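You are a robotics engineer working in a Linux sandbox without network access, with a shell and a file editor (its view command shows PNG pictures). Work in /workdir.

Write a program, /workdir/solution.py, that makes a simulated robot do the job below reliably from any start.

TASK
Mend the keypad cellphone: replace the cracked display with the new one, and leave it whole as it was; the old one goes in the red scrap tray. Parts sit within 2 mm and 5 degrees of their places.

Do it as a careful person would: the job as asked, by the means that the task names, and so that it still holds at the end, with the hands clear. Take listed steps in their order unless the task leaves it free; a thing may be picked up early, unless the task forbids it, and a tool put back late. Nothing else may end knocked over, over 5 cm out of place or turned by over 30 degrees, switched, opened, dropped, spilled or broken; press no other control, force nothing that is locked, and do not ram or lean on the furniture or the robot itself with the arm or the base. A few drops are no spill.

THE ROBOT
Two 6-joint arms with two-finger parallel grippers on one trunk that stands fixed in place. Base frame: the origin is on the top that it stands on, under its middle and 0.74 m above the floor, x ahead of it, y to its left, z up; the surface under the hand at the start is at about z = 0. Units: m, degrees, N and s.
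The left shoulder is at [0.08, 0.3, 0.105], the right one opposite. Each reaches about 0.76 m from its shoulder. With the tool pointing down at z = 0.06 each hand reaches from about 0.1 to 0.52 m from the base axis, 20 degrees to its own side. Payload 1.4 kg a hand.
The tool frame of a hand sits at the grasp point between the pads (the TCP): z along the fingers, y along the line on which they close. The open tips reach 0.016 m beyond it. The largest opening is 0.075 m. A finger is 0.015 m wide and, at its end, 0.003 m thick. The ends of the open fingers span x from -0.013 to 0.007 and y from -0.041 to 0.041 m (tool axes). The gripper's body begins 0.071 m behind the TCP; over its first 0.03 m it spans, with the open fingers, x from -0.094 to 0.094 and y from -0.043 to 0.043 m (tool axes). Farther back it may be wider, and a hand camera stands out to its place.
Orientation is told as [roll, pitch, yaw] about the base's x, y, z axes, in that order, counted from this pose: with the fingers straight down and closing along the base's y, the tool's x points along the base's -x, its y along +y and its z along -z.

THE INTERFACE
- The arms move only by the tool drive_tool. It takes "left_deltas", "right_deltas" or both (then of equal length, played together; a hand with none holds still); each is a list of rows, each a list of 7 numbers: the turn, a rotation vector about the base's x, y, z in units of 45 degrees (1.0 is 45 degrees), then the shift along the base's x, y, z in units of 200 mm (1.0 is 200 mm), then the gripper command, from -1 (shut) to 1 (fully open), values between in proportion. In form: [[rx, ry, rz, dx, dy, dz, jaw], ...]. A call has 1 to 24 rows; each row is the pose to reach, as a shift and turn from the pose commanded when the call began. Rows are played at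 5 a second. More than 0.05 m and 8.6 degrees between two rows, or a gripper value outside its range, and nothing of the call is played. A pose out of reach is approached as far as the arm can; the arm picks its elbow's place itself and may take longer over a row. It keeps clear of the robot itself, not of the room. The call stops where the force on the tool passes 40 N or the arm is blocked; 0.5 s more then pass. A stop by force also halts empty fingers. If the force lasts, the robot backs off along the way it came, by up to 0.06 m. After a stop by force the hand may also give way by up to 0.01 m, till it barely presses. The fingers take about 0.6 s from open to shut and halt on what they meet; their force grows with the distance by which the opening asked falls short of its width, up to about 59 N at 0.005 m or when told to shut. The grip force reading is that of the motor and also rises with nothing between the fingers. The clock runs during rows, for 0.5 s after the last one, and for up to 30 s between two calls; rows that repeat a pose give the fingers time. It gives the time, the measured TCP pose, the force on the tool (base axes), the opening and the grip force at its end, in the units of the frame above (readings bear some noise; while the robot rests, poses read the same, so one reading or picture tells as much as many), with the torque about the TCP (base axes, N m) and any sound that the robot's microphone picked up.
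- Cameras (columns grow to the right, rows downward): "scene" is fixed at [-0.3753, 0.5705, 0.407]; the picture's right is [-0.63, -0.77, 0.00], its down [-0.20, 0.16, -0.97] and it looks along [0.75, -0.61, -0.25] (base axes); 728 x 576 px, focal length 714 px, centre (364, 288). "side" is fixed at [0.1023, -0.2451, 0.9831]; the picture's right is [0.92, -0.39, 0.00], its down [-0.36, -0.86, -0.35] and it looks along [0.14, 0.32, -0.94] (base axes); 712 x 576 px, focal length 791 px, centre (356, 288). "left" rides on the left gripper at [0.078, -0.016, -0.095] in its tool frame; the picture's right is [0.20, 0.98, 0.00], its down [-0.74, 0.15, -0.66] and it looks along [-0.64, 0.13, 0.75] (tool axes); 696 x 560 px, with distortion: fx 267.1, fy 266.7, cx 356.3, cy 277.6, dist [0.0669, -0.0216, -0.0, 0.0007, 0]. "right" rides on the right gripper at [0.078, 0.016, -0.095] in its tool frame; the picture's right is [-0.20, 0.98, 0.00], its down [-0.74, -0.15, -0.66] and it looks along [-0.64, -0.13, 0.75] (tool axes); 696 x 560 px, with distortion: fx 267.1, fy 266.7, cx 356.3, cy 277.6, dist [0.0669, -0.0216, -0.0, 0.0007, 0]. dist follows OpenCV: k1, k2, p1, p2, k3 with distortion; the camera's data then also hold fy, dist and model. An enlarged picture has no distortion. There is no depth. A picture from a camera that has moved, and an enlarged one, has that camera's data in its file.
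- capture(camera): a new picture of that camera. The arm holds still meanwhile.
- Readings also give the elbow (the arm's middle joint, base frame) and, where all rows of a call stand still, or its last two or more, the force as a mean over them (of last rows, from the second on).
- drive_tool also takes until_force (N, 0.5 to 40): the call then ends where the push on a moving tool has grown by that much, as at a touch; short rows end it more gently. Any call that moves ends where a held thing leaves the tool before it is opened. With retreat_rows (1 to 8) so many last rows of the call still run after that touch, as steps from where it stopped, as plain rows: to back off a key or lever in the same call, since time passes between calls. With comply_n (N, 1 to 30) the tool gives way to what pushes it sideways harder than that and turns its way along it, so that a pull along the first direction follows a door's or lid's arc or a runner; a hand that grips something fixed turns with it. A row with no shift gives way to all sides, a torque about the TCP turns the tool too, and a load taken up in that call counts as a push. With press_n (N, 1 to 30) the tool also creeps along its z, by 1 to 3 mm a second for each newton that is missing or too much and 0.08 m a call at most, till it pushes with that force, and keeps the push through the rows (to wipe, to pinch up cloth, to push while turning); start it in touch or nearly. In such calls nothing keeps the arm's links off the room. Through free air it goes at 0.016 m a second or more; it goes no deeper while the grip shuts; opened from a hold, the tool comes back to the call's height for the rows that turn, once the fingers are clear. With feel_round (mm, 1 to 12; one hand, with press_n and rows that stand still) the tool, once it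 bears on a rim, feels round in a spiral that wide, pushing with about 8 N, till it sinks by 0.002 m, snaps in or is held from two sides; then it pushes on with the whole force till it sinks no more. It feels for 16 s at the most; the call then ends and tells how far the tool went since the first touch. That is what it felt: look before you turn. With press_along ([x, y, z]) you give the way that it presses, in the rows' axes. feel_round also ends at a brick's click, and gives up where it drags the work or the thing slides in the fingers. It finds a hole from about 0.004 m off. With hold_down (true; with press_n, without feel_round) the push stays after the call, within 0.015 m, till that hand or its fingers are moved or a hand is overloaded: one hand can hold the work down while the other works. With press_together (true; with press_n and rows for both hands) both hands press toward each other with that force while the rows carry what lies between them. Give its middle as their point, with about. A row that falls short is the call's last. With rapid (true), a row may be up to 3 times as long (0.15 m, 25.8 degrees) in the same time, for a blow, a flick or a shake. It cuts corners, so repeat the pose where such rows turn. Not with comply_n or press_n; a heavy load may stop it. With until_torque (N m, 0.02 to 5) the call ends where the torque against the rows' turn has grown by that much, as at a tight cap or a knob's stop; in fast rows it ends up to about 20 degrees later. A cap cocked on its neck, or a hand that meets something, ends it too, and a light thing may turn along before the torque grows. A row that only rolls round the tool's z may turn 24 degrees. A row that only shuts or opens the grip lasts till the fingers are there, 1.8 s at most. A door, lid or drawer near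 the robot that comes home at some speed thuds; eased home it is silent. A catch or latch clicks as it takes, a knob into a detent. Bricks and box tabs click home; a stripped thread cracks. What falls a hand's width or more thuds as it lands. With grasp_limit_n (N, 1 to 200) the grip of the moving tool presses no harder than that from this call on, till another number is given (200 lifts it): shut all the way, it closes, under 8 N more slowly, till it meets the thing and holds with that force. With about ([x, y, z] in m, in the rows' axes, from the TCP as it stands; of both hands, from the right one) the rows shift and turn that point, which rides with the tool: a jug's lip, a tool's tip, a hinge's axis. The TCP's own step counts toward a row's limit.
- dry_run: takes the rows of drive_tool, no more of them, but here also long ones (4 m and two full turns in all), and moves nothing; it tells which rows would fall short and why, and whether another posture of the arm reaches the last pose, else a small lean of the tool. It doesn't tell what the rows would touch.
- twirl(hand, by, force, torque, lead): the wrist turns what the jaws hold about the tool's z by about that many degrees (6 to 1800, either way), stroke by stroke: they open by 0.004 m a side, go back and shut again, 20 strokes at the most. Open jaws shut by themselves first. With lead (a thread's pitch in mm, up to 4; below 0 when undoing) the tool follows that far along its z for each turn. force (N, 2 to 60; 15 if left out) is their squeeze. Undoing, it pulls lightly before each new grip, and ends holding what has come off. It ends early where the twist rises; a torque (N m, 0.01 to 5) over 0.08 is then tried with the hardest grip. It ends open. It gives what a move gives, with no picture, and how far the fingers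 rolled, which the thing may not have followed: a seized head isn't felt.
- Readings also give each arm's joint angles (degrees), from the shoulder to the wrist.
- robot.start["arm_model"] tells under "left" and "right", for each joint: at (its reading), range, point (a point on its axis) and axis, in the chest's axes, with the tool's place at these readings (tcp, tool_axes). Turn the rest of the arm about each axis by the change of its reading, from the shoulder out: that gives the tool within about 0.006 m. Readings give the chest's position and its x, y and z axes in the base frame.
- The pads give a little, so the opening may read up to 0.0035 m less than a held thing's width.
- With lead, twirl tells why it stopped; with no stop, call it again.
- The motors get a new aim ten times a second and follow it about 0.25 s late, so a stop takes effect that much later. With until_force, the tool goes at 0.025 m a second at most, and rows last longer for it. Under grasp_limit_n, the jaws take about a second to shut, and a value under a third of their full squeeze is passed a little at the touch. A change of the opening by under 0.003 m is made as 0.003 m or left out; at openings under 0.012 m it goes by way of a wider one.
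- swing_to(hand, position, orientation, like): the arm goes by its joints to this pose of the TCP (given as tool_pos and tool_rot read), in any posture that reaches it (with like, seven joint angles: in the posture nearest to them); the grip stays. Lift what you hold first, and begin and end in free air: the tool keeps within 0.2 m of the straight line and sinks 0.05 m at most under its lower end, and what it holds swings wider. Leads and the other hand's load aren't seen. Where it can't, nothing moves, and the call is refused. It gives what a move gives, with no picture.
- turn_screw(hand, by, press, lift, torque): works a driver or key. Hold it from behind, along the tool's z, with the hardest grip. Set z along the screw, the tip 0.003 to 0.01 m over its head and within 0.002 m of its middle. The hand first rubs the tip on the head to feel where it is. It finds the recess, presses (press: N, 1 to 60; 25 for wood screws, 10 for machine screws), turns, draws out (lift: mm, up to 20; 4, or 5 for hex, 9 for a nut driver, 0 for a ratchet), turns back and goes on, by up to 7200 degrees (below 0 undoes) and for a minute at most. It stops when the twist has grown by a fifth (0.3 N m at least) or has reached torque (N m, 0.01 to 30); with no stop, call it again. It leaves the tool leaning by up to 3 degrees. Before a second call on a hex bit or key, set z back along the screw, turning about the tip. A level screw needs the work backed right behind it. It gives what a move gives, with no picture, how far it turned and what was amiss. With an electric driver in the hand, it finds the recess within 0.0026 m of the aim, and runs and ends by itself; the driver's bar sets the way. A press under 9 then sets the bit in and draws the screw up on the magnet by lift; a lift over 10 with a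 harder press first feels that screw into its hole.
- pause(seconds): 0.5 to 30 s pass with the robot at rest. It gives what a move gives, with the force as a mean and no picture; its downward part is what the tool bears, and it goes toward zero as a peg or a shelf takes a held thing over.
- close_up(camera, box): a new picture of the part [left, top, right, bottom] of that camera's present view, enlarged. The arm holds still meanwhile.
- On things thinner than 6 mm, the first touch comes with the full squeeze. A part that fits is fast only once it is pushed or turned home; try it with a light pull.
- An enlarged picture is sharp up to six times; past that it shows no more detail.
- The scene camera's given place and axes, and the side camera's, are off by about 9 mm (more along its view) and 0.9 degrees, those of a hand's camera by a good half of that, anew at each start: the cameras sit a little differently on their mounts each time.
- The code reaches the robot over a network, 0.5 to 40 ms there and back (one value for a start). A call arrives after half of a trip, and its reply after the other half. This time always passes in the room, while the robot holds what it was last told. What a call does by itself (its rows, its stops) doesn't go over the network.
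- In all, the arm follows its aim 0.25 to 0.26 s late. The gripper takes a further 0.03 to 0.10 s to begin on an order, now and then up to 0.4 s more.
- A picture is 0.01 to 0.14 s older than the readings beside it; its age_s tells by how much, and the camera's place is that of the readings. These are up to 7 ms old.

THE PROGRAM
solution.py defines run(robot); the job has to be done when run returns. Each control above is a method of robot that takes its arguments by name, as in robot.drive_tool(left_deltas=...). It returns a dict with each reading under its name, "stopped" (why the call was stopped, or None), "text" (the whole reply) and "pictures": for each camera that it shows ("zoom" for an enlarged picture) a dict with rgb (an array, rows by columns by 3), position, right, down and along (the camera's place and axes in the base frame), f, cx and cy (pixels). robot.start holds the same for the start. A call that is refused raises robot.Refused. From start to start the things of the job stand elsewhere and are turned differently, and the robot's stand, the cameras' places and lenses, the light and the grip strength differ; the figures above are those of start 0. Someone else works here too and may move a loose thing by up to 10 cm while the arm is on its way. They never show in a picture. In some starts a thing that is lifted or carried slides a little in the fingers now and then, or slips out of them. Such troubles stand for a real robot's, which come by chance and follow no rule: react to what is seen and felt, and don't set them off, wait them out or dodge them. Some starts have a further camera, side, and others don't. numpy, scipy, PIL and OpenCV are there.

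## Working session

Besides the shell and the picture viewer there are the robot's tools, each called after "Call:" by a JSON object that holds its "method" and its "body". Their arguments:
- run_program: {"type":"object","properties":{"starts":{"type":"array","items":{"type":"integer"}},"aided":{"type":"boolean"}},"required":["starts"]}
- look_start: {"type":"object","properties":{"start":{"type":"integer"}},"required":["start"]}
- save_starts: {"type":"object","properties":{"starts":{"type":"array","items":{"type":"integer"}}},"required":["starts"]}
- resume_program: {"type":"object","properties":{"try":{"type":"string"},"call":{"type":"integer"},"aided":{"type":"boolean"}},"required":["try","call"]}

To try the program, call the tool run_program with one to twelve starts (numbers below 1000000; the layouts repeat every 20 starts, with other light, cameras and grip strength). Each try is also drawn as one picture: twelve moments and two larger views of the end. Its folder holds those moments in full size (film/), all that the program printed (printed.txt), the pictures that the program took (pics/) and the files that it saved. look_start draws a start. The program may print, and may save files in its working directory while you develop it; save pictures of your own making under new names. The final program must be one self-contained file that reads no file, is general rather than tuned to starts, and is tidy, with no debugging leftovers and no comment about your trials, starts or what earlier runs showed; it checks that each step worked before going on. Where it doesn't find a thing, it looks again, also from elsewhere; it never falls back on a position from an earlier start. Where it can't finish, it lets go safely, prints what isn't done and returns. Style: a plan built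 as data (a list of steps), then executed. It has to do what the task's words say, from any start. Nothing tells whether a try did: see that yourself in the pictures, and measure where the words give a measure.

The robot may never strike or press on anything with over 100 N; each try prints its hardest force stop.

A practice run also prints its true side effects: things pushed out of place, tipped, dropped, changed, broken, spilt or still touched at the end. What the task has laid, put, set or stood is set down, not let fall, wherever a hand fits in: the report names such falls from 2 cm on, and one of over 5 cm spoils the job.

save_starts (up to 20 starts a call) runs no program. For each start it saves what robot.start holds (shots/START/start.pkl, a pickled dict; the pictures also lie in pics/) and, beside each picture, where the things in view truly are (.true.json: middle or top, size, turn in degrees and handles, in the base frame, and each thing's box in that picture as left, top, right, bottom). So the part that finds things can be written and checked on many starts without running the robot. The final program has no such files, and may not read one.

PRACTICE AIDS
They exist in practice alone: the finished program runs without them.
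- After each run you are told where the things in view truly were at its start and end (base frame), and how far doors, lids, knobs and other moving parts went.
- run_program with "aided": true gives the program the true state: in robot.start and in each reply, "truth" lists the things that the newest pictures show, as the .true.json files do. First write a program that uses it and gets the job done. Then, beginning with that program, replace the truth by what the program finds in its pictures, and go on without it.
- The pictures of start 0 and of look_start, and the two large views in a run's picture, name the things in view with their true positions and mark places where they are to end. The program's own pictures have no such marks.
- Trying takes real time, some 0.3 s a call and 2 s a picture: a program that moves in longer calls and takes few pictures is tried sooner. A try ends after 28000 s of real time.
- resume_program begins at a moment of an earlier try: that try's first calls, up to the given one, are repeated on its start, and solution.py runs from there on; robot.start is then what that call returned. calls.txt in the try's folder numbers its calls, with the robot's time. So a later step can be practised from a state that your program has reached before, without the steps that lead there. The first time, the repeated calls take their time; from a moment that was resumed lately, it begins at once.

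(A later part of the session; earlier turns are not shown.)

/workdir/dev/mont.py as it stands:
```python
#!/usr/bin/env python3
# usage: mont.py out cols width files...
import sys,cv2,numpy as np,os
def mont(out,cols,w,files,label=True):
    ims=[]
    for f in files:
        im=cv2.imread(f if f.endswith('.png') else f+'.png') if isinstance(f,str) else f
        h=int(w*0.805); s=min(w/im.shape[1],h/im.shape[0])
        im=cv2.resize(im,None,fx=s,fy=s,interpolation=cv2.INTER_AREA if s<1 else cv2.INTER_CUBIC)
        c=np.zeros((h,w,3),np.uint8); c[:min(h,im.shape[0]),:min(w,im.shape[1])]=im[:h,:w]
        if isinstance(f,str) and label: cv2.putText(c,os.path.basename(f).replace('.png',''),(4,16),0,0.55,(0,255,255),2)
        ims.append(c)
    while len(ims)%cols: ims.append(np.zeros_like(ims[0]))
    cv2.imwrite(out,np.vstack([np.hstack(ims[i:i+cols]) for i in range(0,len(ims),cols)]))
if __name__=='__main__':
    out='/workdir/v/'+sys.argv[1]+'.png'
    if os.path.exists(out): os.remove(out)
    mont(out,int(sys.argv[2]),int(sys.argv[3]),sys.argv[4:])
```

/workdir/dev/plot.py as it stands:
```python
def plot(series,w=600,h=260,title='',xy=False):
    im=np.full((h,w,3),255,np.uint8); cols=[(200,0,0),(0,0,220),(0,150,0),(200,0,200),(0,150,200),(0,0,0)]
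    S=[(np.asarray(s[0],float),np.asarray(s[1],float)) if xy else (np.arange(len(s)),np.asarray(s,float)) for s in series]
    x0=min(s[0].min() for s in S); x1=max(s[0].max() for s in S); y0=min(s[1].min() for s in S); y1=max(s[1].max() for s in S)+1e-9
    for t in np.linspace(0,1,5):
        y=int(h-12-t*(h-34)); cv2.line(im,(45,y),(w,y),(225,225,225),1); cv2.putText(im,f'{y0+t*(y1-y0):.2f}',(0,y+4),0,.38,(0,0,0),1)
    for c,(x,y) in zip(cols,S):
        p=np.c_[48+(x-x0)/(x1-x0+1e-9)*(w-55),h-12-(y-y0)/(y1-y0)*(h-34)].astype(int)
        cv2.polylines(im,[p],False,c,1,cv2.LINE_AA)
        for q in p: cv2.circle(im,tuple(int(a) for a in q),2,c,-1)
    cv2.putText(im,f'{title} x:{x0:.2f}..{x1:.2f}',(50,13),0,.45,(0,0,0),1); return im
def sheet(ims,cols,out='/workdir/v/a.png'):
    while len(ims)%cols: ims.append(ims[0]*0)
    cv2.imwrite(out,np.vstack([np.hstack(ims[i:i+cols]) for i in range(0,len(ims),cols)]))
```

```bash
cd /workdir; cat src/f_job.py; cat dev/debug.py dev/mk.sh
```

```text
# ----------------------------------------------------------------------------------------- skills

# How far a thing may be from where it is expected: shifts along and turns about its axes.
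ROUGH, CLOSE = (10, 10, 10, 4, 4, 8), (3, 3, 3, 1.5, 1.5, 2)
SEEN = 0.55  # the least share of its edges that a thing must show
VIEWPOINTS = {"left": ((5, 270), (-25, 270), (-55, 270)), "right": ((5, 270), (30, 270), (55, 270))}


class Repair:
    """The arms, what is known of the bench, and the skills that the plan is made of."""

    def __init__(self, robot):
        self.arms = self.left, self.right = Arm(robot, "left"), Arm(robot, "right")
        self.inside, self.new = phone_parts()
        self.parts = {part.name: part for part in (*self.inside, self.new)}
        self.phone = Thing("phone", self.assembly(self.inside), (188, 88, 40))
        self.ribs = Thing("ribbed rest", ribbed_rest(), (150, 220, RIB_TOP))
        self.tray = Thing("scrap tray", scrap_tray(), (130, 100, 25))
        self.stand = Thing("spare part's rest", spare_rest(), (80, 70, 16))
        self.fixtures = [self.phone, self.ribs, self.tray, self.stand]

    @staticmethod
    def assembly(parts):
        return sum((part.shape.placed(part.seat) for part in parts), vice())

    def use(self, arm):
        """Clear the bench for one arm."""
        for other in self.arms:
            if other is not arm:
                other.park()
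        return arm

    # Looking

    def view(self, arm, thing, margin):
        """A close view of a thing; it also tells anew how the hand holds its part."""
        points = apply(thing.frame, cuboid(thing.size, margin))
        if not arm.part:
            return arm.look(points)
        held = arm.tool @ arm.hold
        view = arm.look(np.r_[points, apply(held, cuboid(arm.part.size, 6))])
        fit = view.search(arm.part.shape, held, 12, CLOSE, count=2)
        if fit.share < SEEN:
            raise Trouble(f"the {arm.part.name} is not seen in the hand")
        arm.hold = inv(arm.tool) @ fit.frame
        return view.behind(arm.part.shape.placed(fit.frame))

    def sight(self, arm, thing, span=0):
        """Note where a thing is that lies within a span of where it was."""
        view = self.view(arm, thing, span + 5)
        fit = view.search(thing.shape, thing.frame, span, ROUGH) if span else view.track(thing.shape, thing.frame, CLOSE)
        if fit.share < SEEN or fit.count < 20:
            raise Lost(thing)
        thing.frame = fit.frame

    def scan(self, arm, things, best):
        """Search a whole picture for things, and keep the best fit of each."""
        view = arm.look()
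        for thing in things:
            fit = view.search(thing.shape, arm.bench_at(arm.tool @ DOWN), 200, ROUGH)
            if fit.merit > best[thing].merit and abs(fit.frame[2, 3]) < 40 and fit.frame[2, 2] > 0.9:
                best[thing] = fit

    def find(self, thing):
        """Look for a thing around where it was, and then over the whole bench."""
        best = {thing: Fit(None, 0, 0)}
        arm = min(self.arms, key=lambda arm: norm(arm.tool[:2, 3] - thing.frame[:2, 3]))
        bearing = arm.chain.polar(thing.frame)[0]
        near = [(arm, bearing + aside, 270) for aside in (0, -25, 25) if arm.outward * (bearing + aside) > -65]
        for arm, bearing, radius in near + [(arm, *point) for arm in self.arms for point in VIEWPOINTS[arm.side]]:
            self.use(arm).travel(arm.chain.frame(bearing, radius, 130, yaw=-60 * arm.outward) @ DOWN)
            self.scan(arm, [thing], best)
            if best[thing].merit > 0.65:
                break
        if best[thing].share < SEEN:
            raise Trouble(f"the {thing.name} is not found")
        thing.frame = best[thing].frame

    def survey(self):
        for arm in self.arms:
            arm.move(arm.chain.frame(0, 270, 130) @ DOWN)
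            arm.calibrate()
        best = {thing: Fit(None, 0, 0) for thing in self.fixtures}
        self.stand.shape += self.new.shape.placed(pose(z=PEDESTAL_TOP))
        for arm, things in ((self.right, (self.tray, self.stand)), (self.left, (self.phone, self.ribs, self.stand))):
            for bearing, radius in VIEWPOINTS[arm.side]:
                self.use(arm).move(arm.chain.frame(bearing, radius, 130, yaw=-60 * arm.outward) @ DOWN)
                self.scan(arm, things, best)
        for thing, fit in best.items():
            if fit.share < SEEN:
                raise Trouble(f"the {thing.name} is not found")
            thing.frame = fit.frame
        self.new.frame = self.stand.frame @ pose(z=PEDESTAL_TOP)

    # Places

    def clear(self, part, spot):
        """Whether there is room for a part and the fingers beside it, short of the leaflet and off the mast."""
        room = (part.size[0], part.size[1] + 30, 0)
        corners = apply(spot, cuboid(room))
        loose = [other for other in self.parts.values() if other is not part and other not in self.inside]
        return (corners[:, 0].max() < self.phone.frame[0, 3] + 50 and corners[:, 0].min() > 100
                and norm(spot[:2, 3]) > 170
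                and all(clearance(spot, room, thing.frame, thing.size) > 18 for thing in self.fixtures + loose))

    def handy(self, arm, tool):
        return arm.chain.polar(tool)[1] > 170 and arm.chain.reaches(pose(z=25) @ tool, margin=8)

    def free_spot(self, giver, taker):
        """The nearest clear place on the bench where one hand can lay its part and the other can take it."""
        part, yaw = giver.part, heading(self.phone.frame)
        spots = [(np.hypot(x, y) + abs(turn) / 3, x, y, turn) for x in range(-240, 50, 12) for y in range(-400, 400, 12)
                 for turn in (0, 45, -45, 90, -90, 135, -135, 180)]
        for _, x, y, turn in sorted(spots):
            spot = pose(*self.phone.frame[:2, 3] + (x, y), yaw=yaw + turn)
            if (self.clear(part, spot) and self.handy(giver, spot @ inv(giver.hold))
                    and any(self.handy(taker, spot @ grip) for grip in self.grips(taker, part))):
                return giver.bench_at(spot)
        raise Trouble(f"there is no free place for the {part.name}")

    def grips(self, arm, part):
        return [part.grip] if arm is self.left else [part.grip, HALF_TURN @ part.grip]

    # Handling

    def close_in(self, arm, thing, grip, opening):
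        """Bring the open hand to a grip in a thing's frame, looking on the way down."""
        arm.opening = opening
        self.use(arm).travel(thing.frame @ grip)
        before = thing.frame
        self.sight(arm, thing, span=40)
        if abs(wrap(heading(thing.frame) - heading(before))) > 20:
            raise Trouble(f"the {thing.name} lies turned")
        for height in (25, 10):
            arm.move(thing.frame @ pose(z=height) @ grip)
            self.sight(arm, thing)
        height = 4
        for _ in range(10):
            arm.nudge(thing.frame @ pose(z=height) @ grip)
            self.sight(arm, thing)
            x, y, z, *turn = offset(inv(thing.frame) @ arm.tool @ inv(grip))
            if abs(x) < 2 and abs(y) < 1.5 and norm(turn) < 1.2:
                if abs(z) < 0.5:
                    return
                height = 0

    def grasp(self, arm, part):
        arm.jaws(0, grasp_limit_n=part.squeeze)
        if abs(arm.gap + 1 - part.size[1]) > 3:
            raise Lost(part, "was not between the fingers")
        arm.part, arm.hold = part, inv(arm.tool) @ part.frame

    def lift(self, arm):
        part = arm.part
        up = np.r_[part.frame[:3, 2], 0, 0, 0]
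        arm.drive([up * height for height in (1, 2, 4, 6, 9, 14, 22, 28, 30)])
        part.frame = arm.tool @ arm.hold
        self.view(arm, part, 6)

    def release(self, arm):
        part, arm.part = arm.part, None
        part.frame = arm.tool @ arm.hold
        arm.jaws(part.size[1] + 10)
        up = np.r_[part.frame[:3, 2], 0, 0, 0]
        arm.drive([up * height for height in (2, 6, 12, 16, 18)])

    def take_out(self, part):
        arm = self.left
        self.close_in(arm, self.phone, part.seat @ part.grip, part.size[1] + 14)
        arm.learn_level(self.phone.frame)
        part.frame = self.phone.frame @ part.seat
        self.grasp(arm, part)
        self.inside.remove(part)
        self.phone.shape = self.assembly(self.inside)
        self.lift(arm)

    def pick_up(self, part, wanted):
        """Take a part from where it lies: with the wanted hand and grip if that can be, or else with any."""
        ways = [(arm, grip) for arm in self.arms for grip in (part.grip, HALF_TURN @ part.grip)
                if arm.chain.reaches(pose(z=20) @ part.frame @ grip)]
        if not ways:
            raise Trouble(f"the {part.name} lies out of reach")
        arm, grip = max(ways, key=lambda way: (way[0] is wanted and self.suits(*way), -way[0].chain.polar(part.frame)[1]))
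        self.close_in(arm, part, grip, part.size[1] + 14)
        self.grasp(arm, part)
        self.lift(arm)

    def suits(self, arm, grip):
        """The left hand needs its camera over the keypad end, to fit a part."""
        return arm is self.right or grip[0, 0] < 0

    def obtain(self, part, wanted):
        """Get a part into a hand, from wherever it is."""
        for _ in range(6):
            holder = next((arm for arm in self.arms if arm.part is part), None)
            if holder is wanted and self.suits(holder, inv(holder.hold)):
                return
            if holder:
                self.lay(holder, self.free_spot(holder, wanted))
            elif part in self.inside:
                self.take_out(part)
            else:
                self.pick_up(part, wanted)
        raise Trouble(f"the {part.name} cannot be brought to the {wanted.side} hand")

    def lay(self, arm, place, support=None):
        """Set the held part down at a frame on the bench, or at one in the frame of a support."""
        part = arm.part
        if support:
            self.use(arm).travel(support.frame @ place @ inv(arm.hold))
            before = support.frame
            self.sight(arm, support, span=40)
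            if abs(wrap(heading(support.frame) - heading(before))) > 90:
                support.frame = support.frame @ HALF_TURN
            arm.move(support.frame @ pose(z=18) @ place @ inv(arm.hold))
            self.sight(arm, support)
            arm.learn_level(support.frame)
            arm.settle(support.frame @ pose(z=6) @ place @ inv(arm.hold))
        else:
            self.use(arm).travel(place @ inv(arm.hold))
            arm.move(pose(z=18) @ place @ inv(arm.hold))
        if not arm.touch(50):
            raise Trouble(f"the {part.name} meets nothing to stand on")
        self.release(arm)
        self.sight(arm, part, span=10)

    def put_aside(self, part, rank):
        """Lay a part on the row of ribs with this rank from the farthest, or else on the bench."""
        arm = self.left
        self.obtain(part, arm)
        rows = sorted(RIB_ROWS, key=lambda y: -arm.chain.polar(self.ribs.frame @ pose(y=y))[1])
        for y, yaw in itertools.product(rows[rank:rank + 1], (0, 180)):
            place = pose(0, y, RIB_TOP - part.hollow, yaw=yaw)
            if self.handy(arm, self.ribs.frame @ place @ inv(arm.hold)):
                return self.lay(arm, place, self.ribs)
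        self.lay(arm, self.free_spot(arm, arm))

    def discard(self, part):
        arm = self.right
        self.obtain(part, arm)
        places = [pose(z=TRAY_FLOOR, yaw=yaw) for yaw in (0, 180)]
        self.lay(arm, min(places, key=lambda place: abs(
            arm.chain.polar(self.tray.frame @ place @ inv(arm.hold) @ DOWN)[5])), self.tray)

    def put_in(self, part):
        arm, phone = self.left, self.phone
        self.obtain(part, arm)

        def goal(height):
            return phone.frame @ pose(z=height) @ part.seat @ inv(arm.hold)

        def miss():
            self.sight(arm, phone)
            return offset(inv(phone.frame @ part.seat) @ arm.tool @ arm.hold)

        self.use(arm).travel(goal(0))
        self.sight(arm, phone, span=12)
        arm.move(goal(part.guides + 12))
        self.sight(arm, phone)
        height = part.guides + 2
        arm.move(goal(height))
        for _ in range(20):
            x, y, z, roll, pitch, yaw = miss()
            LOG('MISS', f6((x, y, z, roll, pitch, yaw)), arm.force)
            aside = np.hypot(np.hypot(x, y), np.radians(yaw) * part.size[0] / 2)
            if arm.force[2] > 8 or z < 0.2 and arm.force[2] > 4:
                break
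            if aside < 0.6 or z < part.guides - 1:
                height = z - 2.5
            arm.nudge(goal(height))
        if part.clicks:
            arm.drive(np.zeros((15, 6)), press_n=25)
            LOG('MISS', f6(miss()), arm.force)
        self.release(arm)
        view = self.view(arm, phone, 5)
        fit = view.track(part.shape, part.frame, CLOSE)
        base = view.behind(part.shape.placed(fit.frame)).track(phone.shape, phone.frame, CLOSE)
        LOG('SEATED', part.name, f6(offset(inv(base.frame @ part.seat) @ fit.frame)))
        self.inside.append(part)
        phone.shape = self.assembly(self.inside)

    def recover(self, trouble):
        """Get the hands off the bench, and look for what went missing."""
        for arm in self.arms:
            if not arm.part and arm.tool[2, 3] < TRAVEL - 8:
                arm.jaws(arm.gap + 10)
            arm.rise()
        if isinstance(trouble, Lost):
            self.find(trouble.thing)


PLAN = [
    ("survey",),
    ("put_aside", "back cover", 1),
    ("put_aside", "battery", 2),
    ("put_aside", "chassis", 3),
    ("put_aside", "board", 0),
    ("discard", "cracked display"),
    ("put_in", "new display"),
    ("put_in", "board"),
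    ("put_in", "chassis"),
    ("put_in", "battery"),
    ("put_in", "back cover"),
]


def run(robot):
    repair = Repair(robot)
    for skill, *details in PLAN:
        for attempt in range(4):
            try:
                getattr(repair, skill)(*(repair.parts.get(detail, detail) for detail in details))
                break
            except Trouble as trouble:
                repair.recover(trouble)
        else:
            return
    repair.left.park()


# ---- development only
import pickle, time, sys, traceback, os
np.set_printoptions(precision=2, suppress=True, linewidth=220)
_log = open('log.txt', 'w'); _D = dict(n=0, calls=0, depth=0, R=None, pic=None, truth=None, t=0); _fits = []
def six(T): return np.r_[T[:3, 3], Rotation.from_matrix(T[:3, :3]).as_euler('xyz', degrees=True)]
def f6(v): return '[' + ' '.join(f'{x:.2f}' for x in v) + ']'
def LOG(*a): print(f"{_D['calls']:4d}", *a, file=_log, flush=True)
def _name(shape):
    R = _D['R']
    for t in ([*R.parts.values(), *R.fixtures] if R else []):
        if t.shape is shape: return t.name
    return f'shape{len(shape.points)}'
class _Robot:
    def __init__(s, robot): s._r = robot; s.start = robot.start; s.Refused = robot.Refused
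    def __getattr__(s, k):
        def call(**kw):
            r = getattr(s._r, k)(**kw); _D['calls'] += 1; _D['t'] = r.get('t', _D['t'])
            if r.get('truth'): _D['truth'] = r['truth']
            if k == 'drive_tool':
                side = 'left' if 'left_deltas' in kw else 'right'; rows = kw[side + '_deltas']; last = np.array(rows[-1])
                T = pose(*np.multiply(r[side + '_tool_pos'], 1000), *r[side + '_tool_rot']); R = _D['R']; rel = ''
                if R and R.phone.frame is not None:
                    arm = R.left if side == 'left' else R.right
                    if arm.part is not None and norm(T[:2, 3] - R.phone.frame[:2, 3]) < 40:
                        rel = 'SEAT ' + f6(six(inv(R.phone.frame @ arm.part.seat) @ T @ DOWN @ arm.hold))
                extra = [l for l in r['text'].split('\n') if l and not l.startswith(('left', 'right', 't:', 'chest'))]
                LOG(f"   {side[0]} {len(rows)}x{f6(np.r_[last[3:6] * 200, last[:3] * 45])}", {a: b for a, b in kw.items() if 'deltas' not in a} or '', rel or 'T ' + f6(six(T)),
                    'F', r[side + '_contact_force'], f"gap {r[side + '_finger_gap'] * 1000:.1f}", r['stopped'] or '', extra or '')
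            elif 'pictures' in r and r['pictures']:
                p = list(r['pictures'].values())[0]; _D['pic'] = _D['calls']
                cv2.imwrite(f"q{_D['calls']:04d}.jpg", p['rgb'][:, :, ::-1], [cv2.IMWRITE_JPEG_QUALITY, 97, cv2.IMWRITE_JPEG_SAMPLING_FACTOR, cv2.IMWRITE_JPEG_SAMPLING_FACTOR_444])
                _D['lens'] = {a: b for a, b in p.items() if a != 'rgb'}
            return r
        return call
def _wrap_fit(name):
    plain = getattr(View, name)
    def method(self, shape, guess, *a, **kw):
        _D['depth'] += 1; t0 = time.process_time()
        try: fit = plain(self, shape, guess, *a, **kw)
        finally: _D['depth'] -= 1
        if not _D['depth']:
            LOG(f"  {name} q{_D['pic']} {_name(shape)} {fit.share:.2f}/{fit.count} moved {f6(six(inv(guess) @ fit.frame))} at {f6(six(fit.frame))} {time.process_time() - t0:.1f}s")
            R = _D['R']
            _fits.append(dict(pic=_D['pic'], lens=_D['lens'], camera=self.camera, blinds=self.blinds.solids, name=_name(shape), shape=vars(shape), guess=guess, frame=fit.frame, share=fit.share, count=fit.count, kind=name, args=a, kw=kw,
                              step=_D.get('step'), inside=[p.name for p in R.inside], tools=[x.tool for x in R.arms], held=[x.part and x.part.name for x in R.arms]))
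        return fit
    setattr(View, name, method)
_wrap_fit('track'); _wrap_fit('search')
def _state(R):
    return dict(arms=[{k: (v.name if isinstance(v, Thing) else v) for k, v in vars(a).items() if k not in ('robot', 'chain')} | {'chain': vars(a.chain)} for a in R.arms],
                things={t.name: {k: v for k, v in vars(t).items() if k in ('frame', 'seat')} for t in [*R.parts.values(), *R.fixtures]}, inside=[p.name for p in R.inside])
def _restore(R, S):
    for a, d in zip(R.arms, S['arms']):
        vars(a.chain).update(d.pop('chain')); vars(a).update(d); a.part = R.parts.get(a.part)
    for t in [*R.parts.values(), *R.fixtures]: vars(t).update(S['things'][t.name])
    R.inside = [R.parts[n] for n in S['inside']]; R.phone.shape = R.assembly(R.inside)
def _wrap_skill(name):
    plain = getattr(Repair, name)
    def method(self, *a, **kw):
        top = not _D.get('in'); _D['in'] = _D.get('in', 0) + 1; _D['R'] = self
        text = name + ' ' + ' '.join(getattr(x, 'name', getattr(x, 'side', '')) for x in a if not isinstance(x, np.ndarray))
        if top: _D['step'] = text; pickle.dump(_state(self), open(f"state{_D['calls']}.pkl", 'wb'))
        LOG('==' if top else '--', text, f"t={_D['t']}")
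        try: return plain(self, *a, **kw)
        except Trouble as e:
            if not getattr(e, 'told', 0): e.told = 1; LOG('!!', repr(e)); print(_D['calls'], _D['step'], '!!', e)
            raise
        finally:
            _D['in'] -= 1
            if top and _D['truth']: LOG('truth', '; '.join(f"{t['name']} {(np.array(t['centre']) * 1000).round(1).tolist()} {t.get('yaw')} {t.get('tilt')}" for t in _D['truth'] if t['name'] not in ('leaflet', 'scrap')))
    setattr(Repair, name, method)
for _n in vars(Repair).copy():
    if not _n.startswith('_') and _n not in ('assembly', 'view', 'sight', 'clear', 'handy', 'grips', 'use', 'suits', 'scan'): _wrap_skill(_n)
_run = run
def run(robot):
    t0 = time.process_time()
    try:
        RESUME = globals().get('RESUME')
        if RESUME:
            S = pickle.load(open(RESUME[0], 'rb')); _D['calls'] = int(RESUME[0].split('state')[-1][:-4])
            robot.start = {**pickle.load(open('/workdir/shots/0/start.pkl', 'rb')), **{k: v for k, v in robot.start.items() if k != 'pictures'}}
            init = Repair.__init__
            def again(self, r): init(self, r); _restore(self, S)
            Repair.__init__ = again; del PLAN[:RESUME[1]]
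        _run(_Robot(robot))
    except Exception as e:
        LOG(traceback.format_exc()); print('FAILED', _D['calls'], _D.get('step'), repr(e))
    pickle.dump(_fits, open('fits.pkl', 'wb')); print(f"calls {_D['calls']} t {_D['t']} cpu {time.process_time() - t0:.0f}")
#!/bin/bash
cd /workdir; cat src/[a-y]_*.py dev/debug.py "$@" > solution.py; python3 -m py_compile solution.py && wc -l solution.py
```

View /workdir/start0/pics/000_side.png

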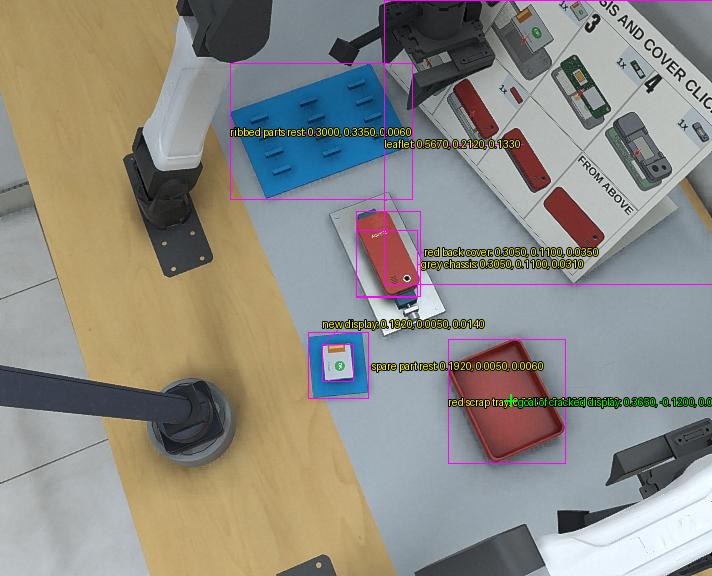

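```bash
cd /workdir; ls runs/013_start13 | grep -v '^q' | head -40; sed -n 1,140p runs/013_start13/log.txt | cut -c1-200
```

```text
calls.txt
film
film.png
fits.pkl
log.txt
pics
printed.txt
solution.py
state0.pkl
state109.pkl
state115.pkl
state147.pkl
state18.pkl
state202.pkl
state261.pkl
state262.pkl
state264.pkl
state317.pkl
state361.pkl
state403.pkl
state448.pkl
state453.pkl
state455.pkl
state47.pkl
state74.pkl
state95.pkl
   0 == survey  t=0
   1    l 6x[-69.80 3.50 -0.60 0.40 0.50 -0.40]  T [328.80 298.20 129.50 -0.40 0.60 0.20] F [4.1, -0.3, 0.5] gap 75.0  
   2   track q2 shape96 1.00/84 moved [-7.62 6.45 9.21 -0.11 -0.11 0.10] at [336.30 304.61 120.17 -179.71 -0.49 -179.90] 0.0s
   3    r 6x[-69.70 -3.30 -0.80 -0.50 0.40 0.40]  T [328.40 -298.10 129.40 0.20 0.50 -0.30] F [4.2, 0.3, 1.2] gap 75.0  
   4   track q4 shape96 1.00/84 moved [1.68 2.42 1.26 -0.82 0.27 0.03] at [326.73 -295.67 128.17 178.98 -0.77 179.67] 0.0s
   5    l 13x[-22.70 45.21 -9.50 0.11 -0.74 -50.20]  T [305.40 344.90 120.00 0.00 -0.40 -49.80] F [3.7, -0.1, 1.4] gap 75.0  
   6    r 16x[0.47 21.63 0.60 0.10 -0.56 65.30]  T [328.50 -278.50 130.10 0.00 -0.60 64.90] F [4.2, 0.4, 1.4] gap 75.0  
   7   search q7 scrap tray 0.95/100 moved [144.23 73.74 -1.06 1.55 -1.46 -157.03] at [322.90 -116.61 -1.06 1.55 -1.46 -92.13] 0.3s
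   7   search q7 spare part's rest 0.26/172 moved [93.49 88.52 0.23 -0.72 0.41 23.11] at [287.99 -156.29 0.23 -0.72 0.41 88.01] 0.4s
   8    r 8x[-34.77 113.50 -0.10 -0.59 0.13 25.10]  T [295.10 -163.40 130.00 0.00 -0.50 90.20] F [-3.1, -2.0, -1.1] gap 75.0  
   9   search q9 scrap tray 0.97/148 moved [48.48 -22.50 1.15 1.83 -0.90 177.41] at [317.43 -114.84 1.15 1.83 -0.90 -92.39] 0.3s
   9   search q9 spare part's rest 0.32/238 moved [76.64 -35.22 3.30 3.86 -10.14 174.12] at [330.05 -86.63 3.30 3.86 -10.14 -95.68] 0.4s
  10    r 8x[-80.33 84.57 -0.00 -0.49 -0.11 24.80]  T [214.70 -79.20 129.70 0.10 0.10 115.10] F [1.4, 2.4, 1.4] gap 75.0  
  11   search q11 scrap tray 0.98/100 moved [-73.52 -74.02 0.89 0.40 1.85 152.68] at [312.92 -114.38 0.89 0.40 1.85 -92.22] 0.3s
  11   search q11 spare part's rest 0.96/238 moved [154.98 11.86 6.86 1.12 1.95 141.40] at [138.22 56.11 6.86 1.12 1.95 -103.50] 0.4s
  12    r 16x[91.40 -264.21 -9.70 0.09 -0.12 -65.10]  T [306.70 -345.30 121.00 -0.20 1.20 50.60] F [0.8, -0.7, -0.2] gap 75.0  
  13    l 5x[23.47 -21.37 10.00 0.32 0.24 -5.20]  T [331.00 322.90 130.10 0.60 -0.90 -55.00] F [-3.5, 0.2, -1.4] gap 75.0  
  14   search q14 phone 0.64/357 moved [139.33 -184.45 -2.09 -0.23 -0.97 -34.22] at [259.82 102.97 -2.09 -0.23 -0.97 -89.22] 0.9s
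  14   search q14 ribbed rest 0.98/189 moved [-52.57 -59.38 -3.24 -1.00 0.31 145.83] at [252.21 331.91 -3.24 -1.00 0.31 90.83] 0.4s
  14   search q14 spare part's rest 0.31/238 moved [8.41 -17.80 13.19 1.43 0.53 -33.75] at [321.24 305.81 13.19 1.43 0.53 -88.75] 0.4s
  15    l 9x[-26.40 -137.01 -0.10 0.65 0.88 -30.00]  T [305.60 185.40 129.90 0.10 0.20 -85.10] F [0.9, -0.4, 1.0] gap 75.0  
  16   search q16 phone 0.74/306 moved [80.01 -57.71 -1.35 -0.40 -1.33 -4.15] at [254.94 100.75 -1.35 -0.40 -1.33 -89.25] 0.9s
  16   search q16 ribbed rest 0.13/215 moved [77.99 -126.04 2.37 1.31 0.92 80.29] at [186.68 96.93 2.37 1.31 0.92 -4.81] 0.3s
  16   search q16 spare part's rest 0.77/238 moved [139.08 -182.63 -2.01 1.51 -1.37 -14.79] at [135.52 31.23 -2.01 1.51 -1.37 -99.89] 0.3s
  17    l 9x[-90.83 -106.57 0.10 -0.18 0.13 -29.90]  T [212.50 79.50 129.00 -0.30 0.30 -115.10] F [1.4, -2.6, 1.0] gap 75.0  
  18   search q18 phone 0.77/347 moved [-34.48 24.38 -0.25 -0.51 -3.39 26.00] at [249.20 100.38 -0.25 -0.51 -3.39 -89.10] 0.9s
  18   search q18 ribbed rest 0.18/235 moved [7.16 -35.74 5.79 5.20 -8.46 111.43] at [177.10 88.18 5.79 5.20 -8.46 -3.67] 0.4s
  18   search q18 spare part's rest 0.81/160 moved [78.98 -54.15 -0.51 0.91 -1.93 15.12] at [129.96 30.95 -0.51 0.91 -1.93 -99.98] 0.4s
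  18 truth new display [136.0, 44.0, 14.0] -101.0 0; grey chassis [255.0, 110.0, 31.0] -90.0 0; red back cover [255.0, 110.0, 35.0] -90.0 0; spare part rest [136.0, 44.0, 6.0] -101.0 0; red scrap tray
  18 == put_aside back cover  t=30.3
  18 -- obtain back cover left t=30.3
  18 -- take_out back cover t=30.3
  18 -- close_in left phone  t=30.3
  19    l 8x[37.09 23.80 -49.00 -3.59 0.99 25.99]  T [250.90 106.80 82.20 -0.20 -2.70 -89.70] F [0.7, -1.1, 0.6] gap 62.0  
  20   search q20 phone 0.69/408 moved [-1.13 2.95 -0.13 0.76 0.20 0.19] at [252.13 101.54 -0.47 0.24 -3.19 -88.91] 0.8s
  21    l 5x[0.84 -1.13 -8.59 -0.49 -0.44 0.81]  T [251.20 105.00 72.80 0.10 -3.20 -89.00] F [2.1, -2.1, 1.3] gap 62.0  
  22   track q22 phone 0.66/379 moved [-0.18 -0.52 1.28 -0.49 0.51 0.11] at [251.60 101.79 0.79 -0.26 -2.68 -88.81] 0.1s
  23    l 5x[0.61 -0.44 -12.88 0.51 0.37 0.17]  T [252.10 104.30 61.30 -0.20 -3.20 -88.70] F [-0.8, 0.0, 1.1] gap 62.0  
  24   track q24 phone 0.66/375 moved [-0.30 0.05 -0.77 0.08 0.01 0.05] at [251.65 102.05 0.00 -0.18 -2.67 -88.75] 0.1s
  25    l 3x[-0.34 0.24 -8.16 0.53 -0.01 -0.05]  T [251.20 103.90 53.10 -0.60 -2.60 -88.60] F [0.6, 0.7, 2.0] gap 62.0  
  26   track q26 phone 0.64/366 moved [0.16 -0.44 -0.24 0.23 0.11 -0.13] at [251.21 101.88 -0.23 0.06 -2.56 -88.88] 0.1s
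  27    l 3x[-0.08 0.18 -4.18 0.05 -0.65 -0.25]  T [250.50 103.40 48.40 -0.20 -2.70 -88.90] F [-0.3, 0.1, 0.9] gap 62.0  
  28   track q28 phone 0.64/359 moved [-0.16 -0.15 0.09 0.10 0.07 -0.14] at [251.06 102.03 -0.15 0.16 -2.49 -89.02] 0.1s
  29    l 3x[0.39 0.77 0.60 0.21 -0.35 -0.11]  T [250.80 104.40 47.50 0.30 -2.30 -89.20] F [1.5, -1.7, 0.8] gap 62.0  
  30   track q30 phone 0.65/359 moved [0.08 0.15 0.36 0.07 -0.02 -0.06] at [251.21 101.98 0.21 0.23 -2.51 -89.08] 0.1s
  31    l 3x[0.18 -0.27 1.86 -0.21 0.07 0.12]  T [251.80 104.60 48.20 0.30 -2.40 -89.00] F [-0.1, -0.1, -1.2] gap 62.0  
  32   track q32 phone 0.65/359 moved [-0.66 0.59 0.29 -0.09 -0.04 0.21] at [251.80 102.66 0.47 0.13 -2.56 -88.87] 0.1s
  33    l 3x[-0.16 0.25 1.42 -0.16 0.16 0.12]  T [252.70 103.30 49.40 0.50 -2.60 -89.00] F [-0.3, 0.3, -1.6] gap 62.0  
  34   track q34 phone 0.64/356 moved [0.23 -0.03 0.06 0.03 0.01 0.02] at [251.77 102.42 0.54 0.16 -2.55 -88.85] 0.1s
  34 -- grasp left back cover t=44.2
  35    l 3x[0.00 0.00 0.00 0.00 0.00 0.00] {'grasp_limit_n': 200} T [251.70 103.60 50.60 0.10 -2.70 -88.80] F [-0.9, 0.3, 0.2] gap 46.9  ['heard: pop']
  35 -- lift left t=45.6
  36    l 9x[-0.11 1.33 29.97 0.00 0.00 0.00]  SEAT [0.65 0.76 28.50 0.20 -0.20 0.10] F [1.2, -0.5, -3.0] gap 46.9  
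  37   search q37 back cover 0.85/115 moved [1.49 0.32 0.66 0.24 0.84 0.22] at [252.67 103.00 60.94 0.59 -1.91 -88.53] 0.1s
  37 -- lay left ribbed rest t=48.0
  38    l 24x[22.09 177.20 0.67 -0.95 3.01 132.81]  T [275.70 282.20 81.40 -1.40 -1.10 43.10] F [2.0, -0.6, -0.2] gap 46.9  
  39    l 14x[-22.45 49.83 0.23 -0.29 0.12 46.51]  T [252.90 332.60 82.10 -1.60 -0.50 90.10] F [2.3, -0.2, 1.2] gap 46.9  
  40   search q40 back cover 0.84/117 moved [-2.14 -0.40 1.40 -0.32 0.08 -0.40] at [253.54 331.02 65.33 -1.63 0.57 89.84] 0.2s
  40   search q40 ribbed rest 0.98/197 moved [6.71 -0.52 3.50 -0.30 -0.45 0.44] at [252.57 338.65 0.23 -1.29 -0.13 91.29] 0.5s
  41    l 5x[-1.45 7.34 -41.08 0.69 0.35 1.45]  T [250.30 338.20 42.70 -0.80 -0.90 91.80] F [-0.7, -0.5, 2.4] gap 46.9  
  42   search q42 back cover 0.87/116 moved [0.02 0.20 0.12 0.57 -0.07 0.45] at [250.55 336.77 26.03 -0.26 0.11 92.00] 0.1s
  42   track q42 ribbed rest 0.94/189 moved [0.48 0.73 0.39 -0.02 -0.14 -0.01] at [251.82 339.11 0.60 -1.32 -0.27 91.28] 0.0s
  43    l 5x[0.72 2.16 -13.43 0.41 -1.04 -0.72]  T [250.00 340.80 28.60 -1.90 -1.30 91.90] F [0.2, -1.1, 1.6] gap 46.9  
  44    l 20x[0.81 0.59 -24.98 0.00 0.00 0.00] {'until_force': 5} T [250.20 340.40 24.00 -1.80 -1.20 91.70] F [2.3, 1.0, 1.8] gap 46.9 stopped in row 7 (left hand): the force on the tool changed by as
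  44 -- release left t=62.7
  45    l 3x[0.00 0.00 0.00 0.00 0.00 0.00]  T [249.70 340.60 24.10 -1.90 -1.20 91.80] F [0.4, -0.7, 0.4] gap 58.0  
  46    l 5x[-0.39 -0.07 18.00 0.00 0.00 0.00]  T [252.10 341.70 40.60 -2.50 -1.40 91.80] F [0.5, -0.6, -1.5] gap 58.0  
  47   search q47 back cover 1.00/148 moved [0.14 -0.18 0.40 0.07 -0.15 -0.26] at [250.90 339.21 7.74 -1.19 -0.34 91.63] 0.2s
  47 truth new display [136.0, 44.0, 14.0] -101.0 0; grey chassis [255.0, 110.0, 31.0] -90.0 0; red back cover [249.0, 336.0, 10.0] 91.0 0; ribbed parts rest [250.0, 335.0, 6.0] -90.0 0; red scrap tra
  47 == put_aside battery  t=65.6
  47 -- obtain battery left t=65.6
  47 -- take_out battery t=65.6
  47 -- close_in left phone  t=65.6
  48    l 5x[0.00 0.00 39.40 0.00 0.00 0.00]  T [251.20 341.40 80.30 -2.20 -1.40 91.80] F [0.5, -0.9, -2.6] gap 47.9  
  49    l 24x[29.00 -165.66 -0.21 2.26 0.03 -129.35]  T [279.20 176.00 80.90 -0.10 -2.30 -36.70] F [-3.7, 1.6, -0.7] gap 47.9  
  50    l 15x[-28.55 -73.66 -0.09 0.02 -0.84 -51.21]  T [251.00 103.40 81.50 0.80 -2.80 -88.40] F [-0.5, 1.8, -0.3] gap 47.9  
  51   search q51 phone 0.65/540 moved [1.59 -1.38 0.91 -0.76 0.00 -0.35] at [250.42 100.85 1.52 -0.58 -2.55 -89.20] 0.9s
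  52    l 5x[0.16 -1.78 -6.55 0.23 1.38 -0.86]  T [251.40 101.30 75.80 -0.70 -2.50 -89.30] F [-1.1, 2.0, 0.5] gap 47.9  
  53   track q53 phone 0.72/565 moved [-1.05 0.70 -0.50 -0.16 0.18 0.32] at [251.10 101.89 0.97 -0.75 -2.36 -88.88] 0.1s
  54    l 5x[0.47 0.51 -16.38 0.14 0.05 0.42]  T [251.00 103.00 59.50 -0.90 -2.30 -89.30] F [0.8, -0.6, 0.7] gap 47.9  
  55   track q55 phone 0.72/554 moved [-0.42 0.11 -0.15 0.17 -0.09 0.07] at [251.21 102.31 0.79 -0.58 -2.45 -88.80] 0.1s
  56    l 3x[0.75 -0.94 -6.25 -0.14 -0.32 0.51]  T [251.30 101.10 53.00 -0.80 -2.30 -89.30] F [1.0, -0.3, 0.4] gap 47.9  
  57   track q57 phone 0.72/519 moved [0.45 -0.57 -0.09 0.10 0.01 -0.17] at [250.65 101.85 0.73 -0.48 -2.44 -88.98] 0.1s
  58    l 3x[-0.24 0.31 -3.81 -0.13 -0.32 0.34]  T [251.10 101.60 48.20 -0.60 -2.50 -89.20] F [0.4, 0.1, 1.0] gap 47.9  
  59   track q59 phone 0.73/518 moved [-0.41 0.21 0.06 0.14 0.00 0.11] at [250.85 102.26 0.76 -0.35 -2.44 -88.87] 0.1s
  60    l 3x[0.05 0.22 1.03 0.07 -0.25 0.34]  T [251.10 101.90 48.60 -0.60 -2.50 -88.60] F [2.3, -2.4, 0.8] gap 47.9  
  61   track q61 phone 0.71/520 moved [-0.40 0.31 0.45 -0.01 0.04 0.07] at [251.15 102.69 1.19 -0.36 -2.40 -88.81] 0.1s
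  62    l 3x[0.37 0.32 1.05 0.11 -0.24 -0.19]  T [250.90 101.40 48.70 -0.40 -2.40 -88.80] F [0.7, 0.7, -0.7] gap 47.9  
  63   track q63 phone 0.69/476 moved [0.68 -0.51 0.04 0.10 -0.01 -0.24] at [250.66 102.00 1.26 -0.25 -2.41 -89.04] 0.1s
  64    l 3x[-0.03 0.14 1.02 -0.00 -0.15 -0.24]  T [251.70 101.10 49.60 -0.30 -2.50 -88.70] F [-0.6, 0.5, -2.9] gap 47.9  
  65   track q65 phone 0.70/482 moved [-0.27 0.24 0.28 0.00 0.02 0.08] at [250.89 102.28 1.53 -0.25 -2.39 -88.97] 0.1s
  65 -- grasp left battery t=86.5
  66    l 3x[0.00 0.00 0.00 0.00 0.00 0.00] {'grasp_limit_n': 200} T [251.10 100.80 50.00 -0.20 -2.60 -88.80] F [2.1, -3.1, 0.6] gap 32.9  
  66 -- lift left t=87.9
  67    l 9x[0.11 1.25 29.97 0.00 0.00 0.00]  SEAT [1.20 1.00 28.68 0.40 -0.30 -0.10] F [0.6, -0.2, -2.7] gap 32.9  
  68   search q68 battery 0.92/84 moved [0.48 -0.08 -0.22 0.49 -0.43 -0.02] at [252.11 100.61 61.31 0.64 -3.12 -89.09] 0.2s
  68 -- free_spot left left t=90.2
  68 -- lay left t=90.2
  69    l 8x[-96.81 57.43 1.30 0.79 1.32 0.10]  T [157.00 157.50 83.30 -0.90 -2.00 -89.10] F [1.8, -1.8, 0.6] gap 32.8  
  70    l 5x[-1.71 0.83 -46.38 -0.09 0.20 0.35]  T [154.00 161.90 37.60 -1.20 -1.50 -88.90] F [0.4, 0.4, 1.8] gap 32.8  
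  71    l 20x[-0.51 -0.66 -24.99 0.00 0.00 0.00] {'until_force': 5} T [153.80 161.70 18.20 -1.30 -1.40 -88.70] F [-0.2, -0.4, 1.8] gap 32.8 stopped in row 18 (left hand): the force on the tool changed
  71 -- release left t=98.3
  72    l 3x[0.00 0.00 0.00 0.00 0.00 0.00]  T [153.80 161.10 17.80 -1.40 -1.20 -88.60] F [-1.0, 2.5, -0.3] gap 43.8  
  73    l 5x[0.26 0.51 17.99 0.00 0.00 0.00]  T [155.70 159.40 35.60 -1.10 -1.90 -88.30] F [-0.1, 0.0, -1.9] gap 43.8  
  74   search q74 battery 0.80/134 moved [-0.06 -0.34 0.19 1.01 -1.08 0.45] at [153.00 161.92 1.01 0.13 -2.69 -88.41] 0.1s
  74 truth new display [136.0, 44.0, 14.0] -101.0 0; white battery [159.0, 169.0, 3.0] -90.0 0; grey chassis [255.0, 110.0, 31.0] -90.0 0; red back cover [249.0, 336.0, 10.0] 91.0 0; spare part rest [
  74 == put_aside chassis  t=101.2
  74 -- obtain chassis left t=101.2
  74 -- take_out chassis t=101.2
  74 -- close_in left phone  t=101.2
  75    l 5x[-0.00 0.00 44.40 -0.00 0.00 0.00]  T [154.60 160.60 79.40 -1.00 -1.90 -88.70] F [1.7, -0.3, -1.5] gap 60.8  
  76    l 8x[96.45 -56.56 0.60 -0.47 -0.76 -0.24]  T [248.90 104.20 81.80 -0.40 -2.20 -88.20] F [-2.4, 2.7, -1.0] gap 60.8  
  77   search q77 phone 0.69/546 moved [0.23 1.12 -0.73 -0.13 -0.16 0.15] at [252.02 102.05 0.81 -0.39 -2.55 -88.82] 0.9s
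  78    l 5x[3.51 0.84 -13.96 -0.35 -0.02 -0.62]  T [253.20 106.10 69.00 -0.40 -2.40 -88.80] F [-0.3, -0.3, 2.2] gap 60.8  
  79   track q79 phone 0.77/554 moved [-0.19 -0.35 -0.04 -0.11 -0.02 -0.04] at [251.67 102.23 0.76 -0.50 -2.56 -88.86] 0.1s
  80    l 5x[-1.12 -1.53 -16.19 -0.17 0.10 -0.06]  T [253.10 104.90 52.50 -0.50 -2.40 -88.90] F [0.2, 0.3, 1.5] gap 60.8  
  81   track q81 phone 0.77/532 moved [0.06 -0.67 -0.04 0.06 -0.13 -0.12] at [251.00 102.15 0.73 -0.43 -2.69 -88.98] 0.1s
  82    l 3x[-1.79 -0.57 -5.72 -0.29 -0.07 -0.07]  T [251.20 104.10 46.20 -0.40 -2.60 -89.20] F [1.0, -0.9, 1.4] gap 60.8  
  83   track q83 phone 0.80/496 moved [0.33 -0.52 -0.00 0.11 0.19 -0.08] at [250.49 101.82 0.75 -0.32 -2.50 -89.06] 0.1s
  84    l 3x[-0.51 -0.44 -3.40 0.10 -0.08 0.15]  T [250.70 103.80 43.10 -0.40 -2.80 -89.20] F [0.4, 0.3, 0.9] gap 60.8  
  85   track q85 phone 0.79/495 moved [-0.07 -0.44 -0.14 -0.14 -0.02 -0.01] at [250.05 101.87 0.60 -0.46 -2.53 -89.06] 0.1s
  85 -- grasp left chassis t=111.6
  86    l 3x[0.00 0.00 0.00 0.00 0.00 0.00] {'grasp_limit_n': 200} T [250.80 104.20 42.90 -0.50 -2.70 -89.20] F [-1.9, 2.3, 1.4] gap 46.1  
  86 -- lift left t=113.0
  87    l 9x[0.22 1.33 29.97 0.00 0.00 0.00]  SEAT [3.29 1.42 26.50 0.20 -0.30 -0.00] F [0.1, -0.2, -3.0] gap 46.1  ['heard: pop']
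  88   search q88 chassis 0.95/213 moved [-0.98 0.34 0.67 0.46 0.70 0.08] at [252.21 101.87 51.90 0.19 -2.13 -88.98] 0.3s
  88 -- free_spot left left t=115.4
  88 -- lay left t=115.4
  89    l 5x[0.00 0.00 10.50 -0.00 -0.00 0.00]  SEAT [2.05 1.28 38.18 0.65 0.50 0.08] F [1.0, -0.2, -2.9] gap 46.1  
  90    l 12x[-49.28 -172.68 -0.50 -0.15 1.59 -0.08]  T [203.60 -70.00 81.90 -1.50 -3.60 -89.60] F [-1.5, 5.9, -2.7] gap 46.1  
  91    l 5x[-0.88 0.22 -45.71 0.57 0.40 0.38]  T [201.80 -67.70 38.00 -2.10 -2.50 -89.30] F [-0.9, 2.7, 0.6] gap 46.1  
  92    l 20x[-0.90 -1.10 -24.96 0.00 0.00 0.00] {'until_force': 5} T [200.90 -68.10 21.50 -2.10 -2.40 -89.20] F [-1.1, 1.9, -0.1] gap 46.1 stopped in row 17 (left hand): the force on the tool changed
  92 -- release left t=125.7
  93    l 3x[0.00 0.00 0.00 0.00 0.00 0.00]  T [201.40 -68.20 21.70 -2.10 -2.50 -89.10] F [-0.6, 1.8, -0.8] gap 57.1  
  94    l 5x[0.50 0.49 17.99 0.00 0.00 0.00]  T [202.50 -70.10 36.50 -2.10 -2.70 -89.10] F [0.3, -0.1, -2.2] gap 57.1  
  95   search q95 chassis 0.90/269 moved [0.43 0.94 0.09 0.77 -0.95 0.15] at [201.11 -68.67 3.99 -0.84 -2.46 -88.83] 0.2s
  95 truth new display [136.0, 44.0, 14.0] -101.0 0; grey chassis [208.0, -61.0, 6.0] -90.0 0; red back cover [249.0, 336.0, 10.0] 91.0 0; red scrap tray [315.0, -120.0, 13.0] -90.0 0; spare part rest
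  95 == put_aside board  t=128.6
  95 -- obtain board left t=128.6
  95 -- take_out board t=128.6
```

```bash
cd /workdir; cat dev/new.py dev/fits.py dev/surv.py; ls shots; ls shots/0
```

```text
import sys,pickle,glob,json,time; sys.path.insert(0,'/workdir/dev')
for f in sorted(glob.glob('/workdir/src/[a-y]_*.py')): exec(open(f).read())
from mont import mont
exec(open('/workdir/dev/plot.py').read())
np.set_printoptions(precision=2,suppress=True,linewidth=220)
def six(T): return np.r_[T[:3,3],Rotation.from_matrix(T[:3,:3]).as_euler('xyz',degrees=True)]
def gam(im,g=0.6): return (255*(im/255.)**g).astype(np.uint8)
def rgbof(v): return np.clip(np.exp(v.log)-12,0,255).astype(np.uint8)
def draw(v,items,up=2,g=0.7,crop=True):
    im=cv2.resize(gam(rgbof(v),g)[:,:,::-1],None,fx=up,fy=up,interpolation=cv2.INTER_CUBIC); allp=[]
    for it in items:
        m,T=it[:2]; u=it[2] if len(it)>2 else v; i=u.visible(m,T)
        if len(i)==0: continue
        uv=u.project(apply(T,m.points[i])); tg,n,w=edges1(u,m,T,i,2); allp+=list(uv)
        for p,ww,t in zip(uv,w,tg): cv2.circle(im,tuple(np.round(((p+.5)*up-.5)*16).astype(int)),20,(0,255,0) if ww>0 and norm(t-p)<.9 else (255,0,255),-1,cv2.LINE_AA,4)
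    if crop and allp:
        a=np.maximum((np.min(allp,0)-12)*up,0).astype(int); b=((np.max(allp,0)+12)*up).astype(int); im=im[a[1]:b[1],a[0]:b[0]]
    return im
def rectify(v,T,z,xr,yr,ppm=6,grid=10):
    X,Y=np.meshgrid(np.arange(xr[0],xr[1],1/ppm),np.arange(yr[1],yr[0],-1/ppm)); im=gam(v.sample(rgbof(v),v.project(apply(T,np.stack([X,Y,X*0+z],-1)))),.6)[:,:,::-1].copy(); o=im.copy()
    for x in range(int(np.ceil(xr[0]/grid))*grid,int(xr[1])+1,grid):
        u=int(round((x-xr[0])*ppm)); cv2.line(o,(u,0),(u,im.shape[0]),(0,255,255),1); cv2.putText(im,str(x),(u+2,12),0,0.4,(0,255,255),1)
    for y in range(int(np.ceil(yr[0]/grid))*grid,int(yr[1])+1,grid):
        u=int(round((yr[1]-y)*ppm)); cv2.line(o,(0,u),(im.shape[1],u),(0,255,255),1); cv2.putText(im,str(y),(2,u-2),0,0.4,(0,255,255),1)
    return cv2.addWeighted(im,0.75,o,0.25,0)

def edges1(v,m,T,i,reach):
    n,p,w=v.edges(m,T,i,reach); k=np.arange(len(i)),(w*np.exp(-.5*(p/(.8*reach))**2)).argmax(1)
    return v.project(apply(T,m.points[i]))+p[k][:,None]*n,n,w[k]
#!/usr/bin/env python3
# usage: fits.py RUN cols width pic[:name]...   draws the recorded fits
exec(open('/workdir/dev/new.py').read())
def load(run): return pickle.load(open(f'/workdir/runs/{run}/fits.pkl','rb'))
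def view_of(run,f):
    im=cv2.imread(f"/workdir/runs/{run}/q{f['pic']:04d}.jpg")[:,:,::-1]; b=Shape(); b.solids=f['blinds']
    return View({**f['lens'],'rgb':im},f['camera'],b)
def shape_of(f): s=Shape(); vars(s).update(f['shape']); return s
if __name__=='__main__':
    ims=[]; run=None
    for a in sys.argv[3:]:
        if '_start' in a: run=a; F=load(run); continue
        pic,_,name=a.partition(':'); fs=[f for f in F if f['pic']==int(pic) and name in f['name']]
        ims.append(draw(view_of(run,fs[0]),[(shape_of(f),f['frame'],view_of(run,f)) for f in fs],crop=bool(name)))
    import os; os.path.exists('/workdir/v/a.png') and os.remove('/workdir/v/a.png')
    mont('/workdir/v/a.png',int(sys.argv[1]),int(sys.argv[2]),ims)
exec(open('/workdir/dev/new.py').read())
M={'red back cover':('phone',Repair.assembly(phone_parts()[0]),[0]),'ribbed parts rest':('ribs',ribbed_rest(),[0]),'red scrap tray':('tray',scrap_tray(),[0]),'spare part rest':('stand',spare_rest(),[0]),'new display':('new',display(True),[14])}
for run in sorted(glob.glob('runs/01[01]_start*'),key=lambda r:int(r.split('start')[1]))[int(sys.argv[1])::2]:
    D={f.split('/')[-1][:-4]:pickle.load(open(f,'rb')) for f in sorted(glob.glob(run+'/*_s?.pkl'))}; tr={}
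    for d in D.values(): tr.update({t['name']:np.array(t['centre'])*1000 for t in d['truth'] if 'centre' in t})
    line=run.split('start')[1]
    for n,(short,m,hs) in M.items():
        line+=' | '+short
        for k,d in D.items():
            if short in('phone','ribs') and k[0]=='r' or short=='tray' and k[0]=='l' or k=='left_s3': continue
            v=View(d,d['T']@d['mount'],gripper(round(d['gap'],1)).placed(d['T'])); f=v.search(m,pose(*d['T'][:2,3],hs[0]),200,ROUGH)
            ok=norm(f.frame[:2,3]-tr[n][:2])<40
            if f.merit>.3: line+=f" {k[0]}{k[-1]}{'=' if ok else '!'}{f.merit*100:.0f}"
    print(line,flush=True)
0
1
10
11
12
13
14
15
16
17
18
19
2
3
4
5
6
7
8
9
pics
start.pkl
```

```bash
cd /workdir; ls v pics | head -60; cat start0/pics/000_scene.true.json 2>/dev/null | head -50; ls shots/0/pics
```

```text
pics:

v:
a.png
b.png
best.pkl
m_scene.png
m_side.png
obs1.pkl
obs2.pkl
obs3.pkl
obs7.pkl
obs_b.pkl
obs_d.pkl
obs_e.pkl
par.json
survey.pkl
000_left.json
000_left.png
000_left.true.json
000_right.json
000_right.png
000_right.true.json
000_scene.json
000_scene.png
000_scene.true.json
000_side.json
000_side.png
000_side.true.json
```

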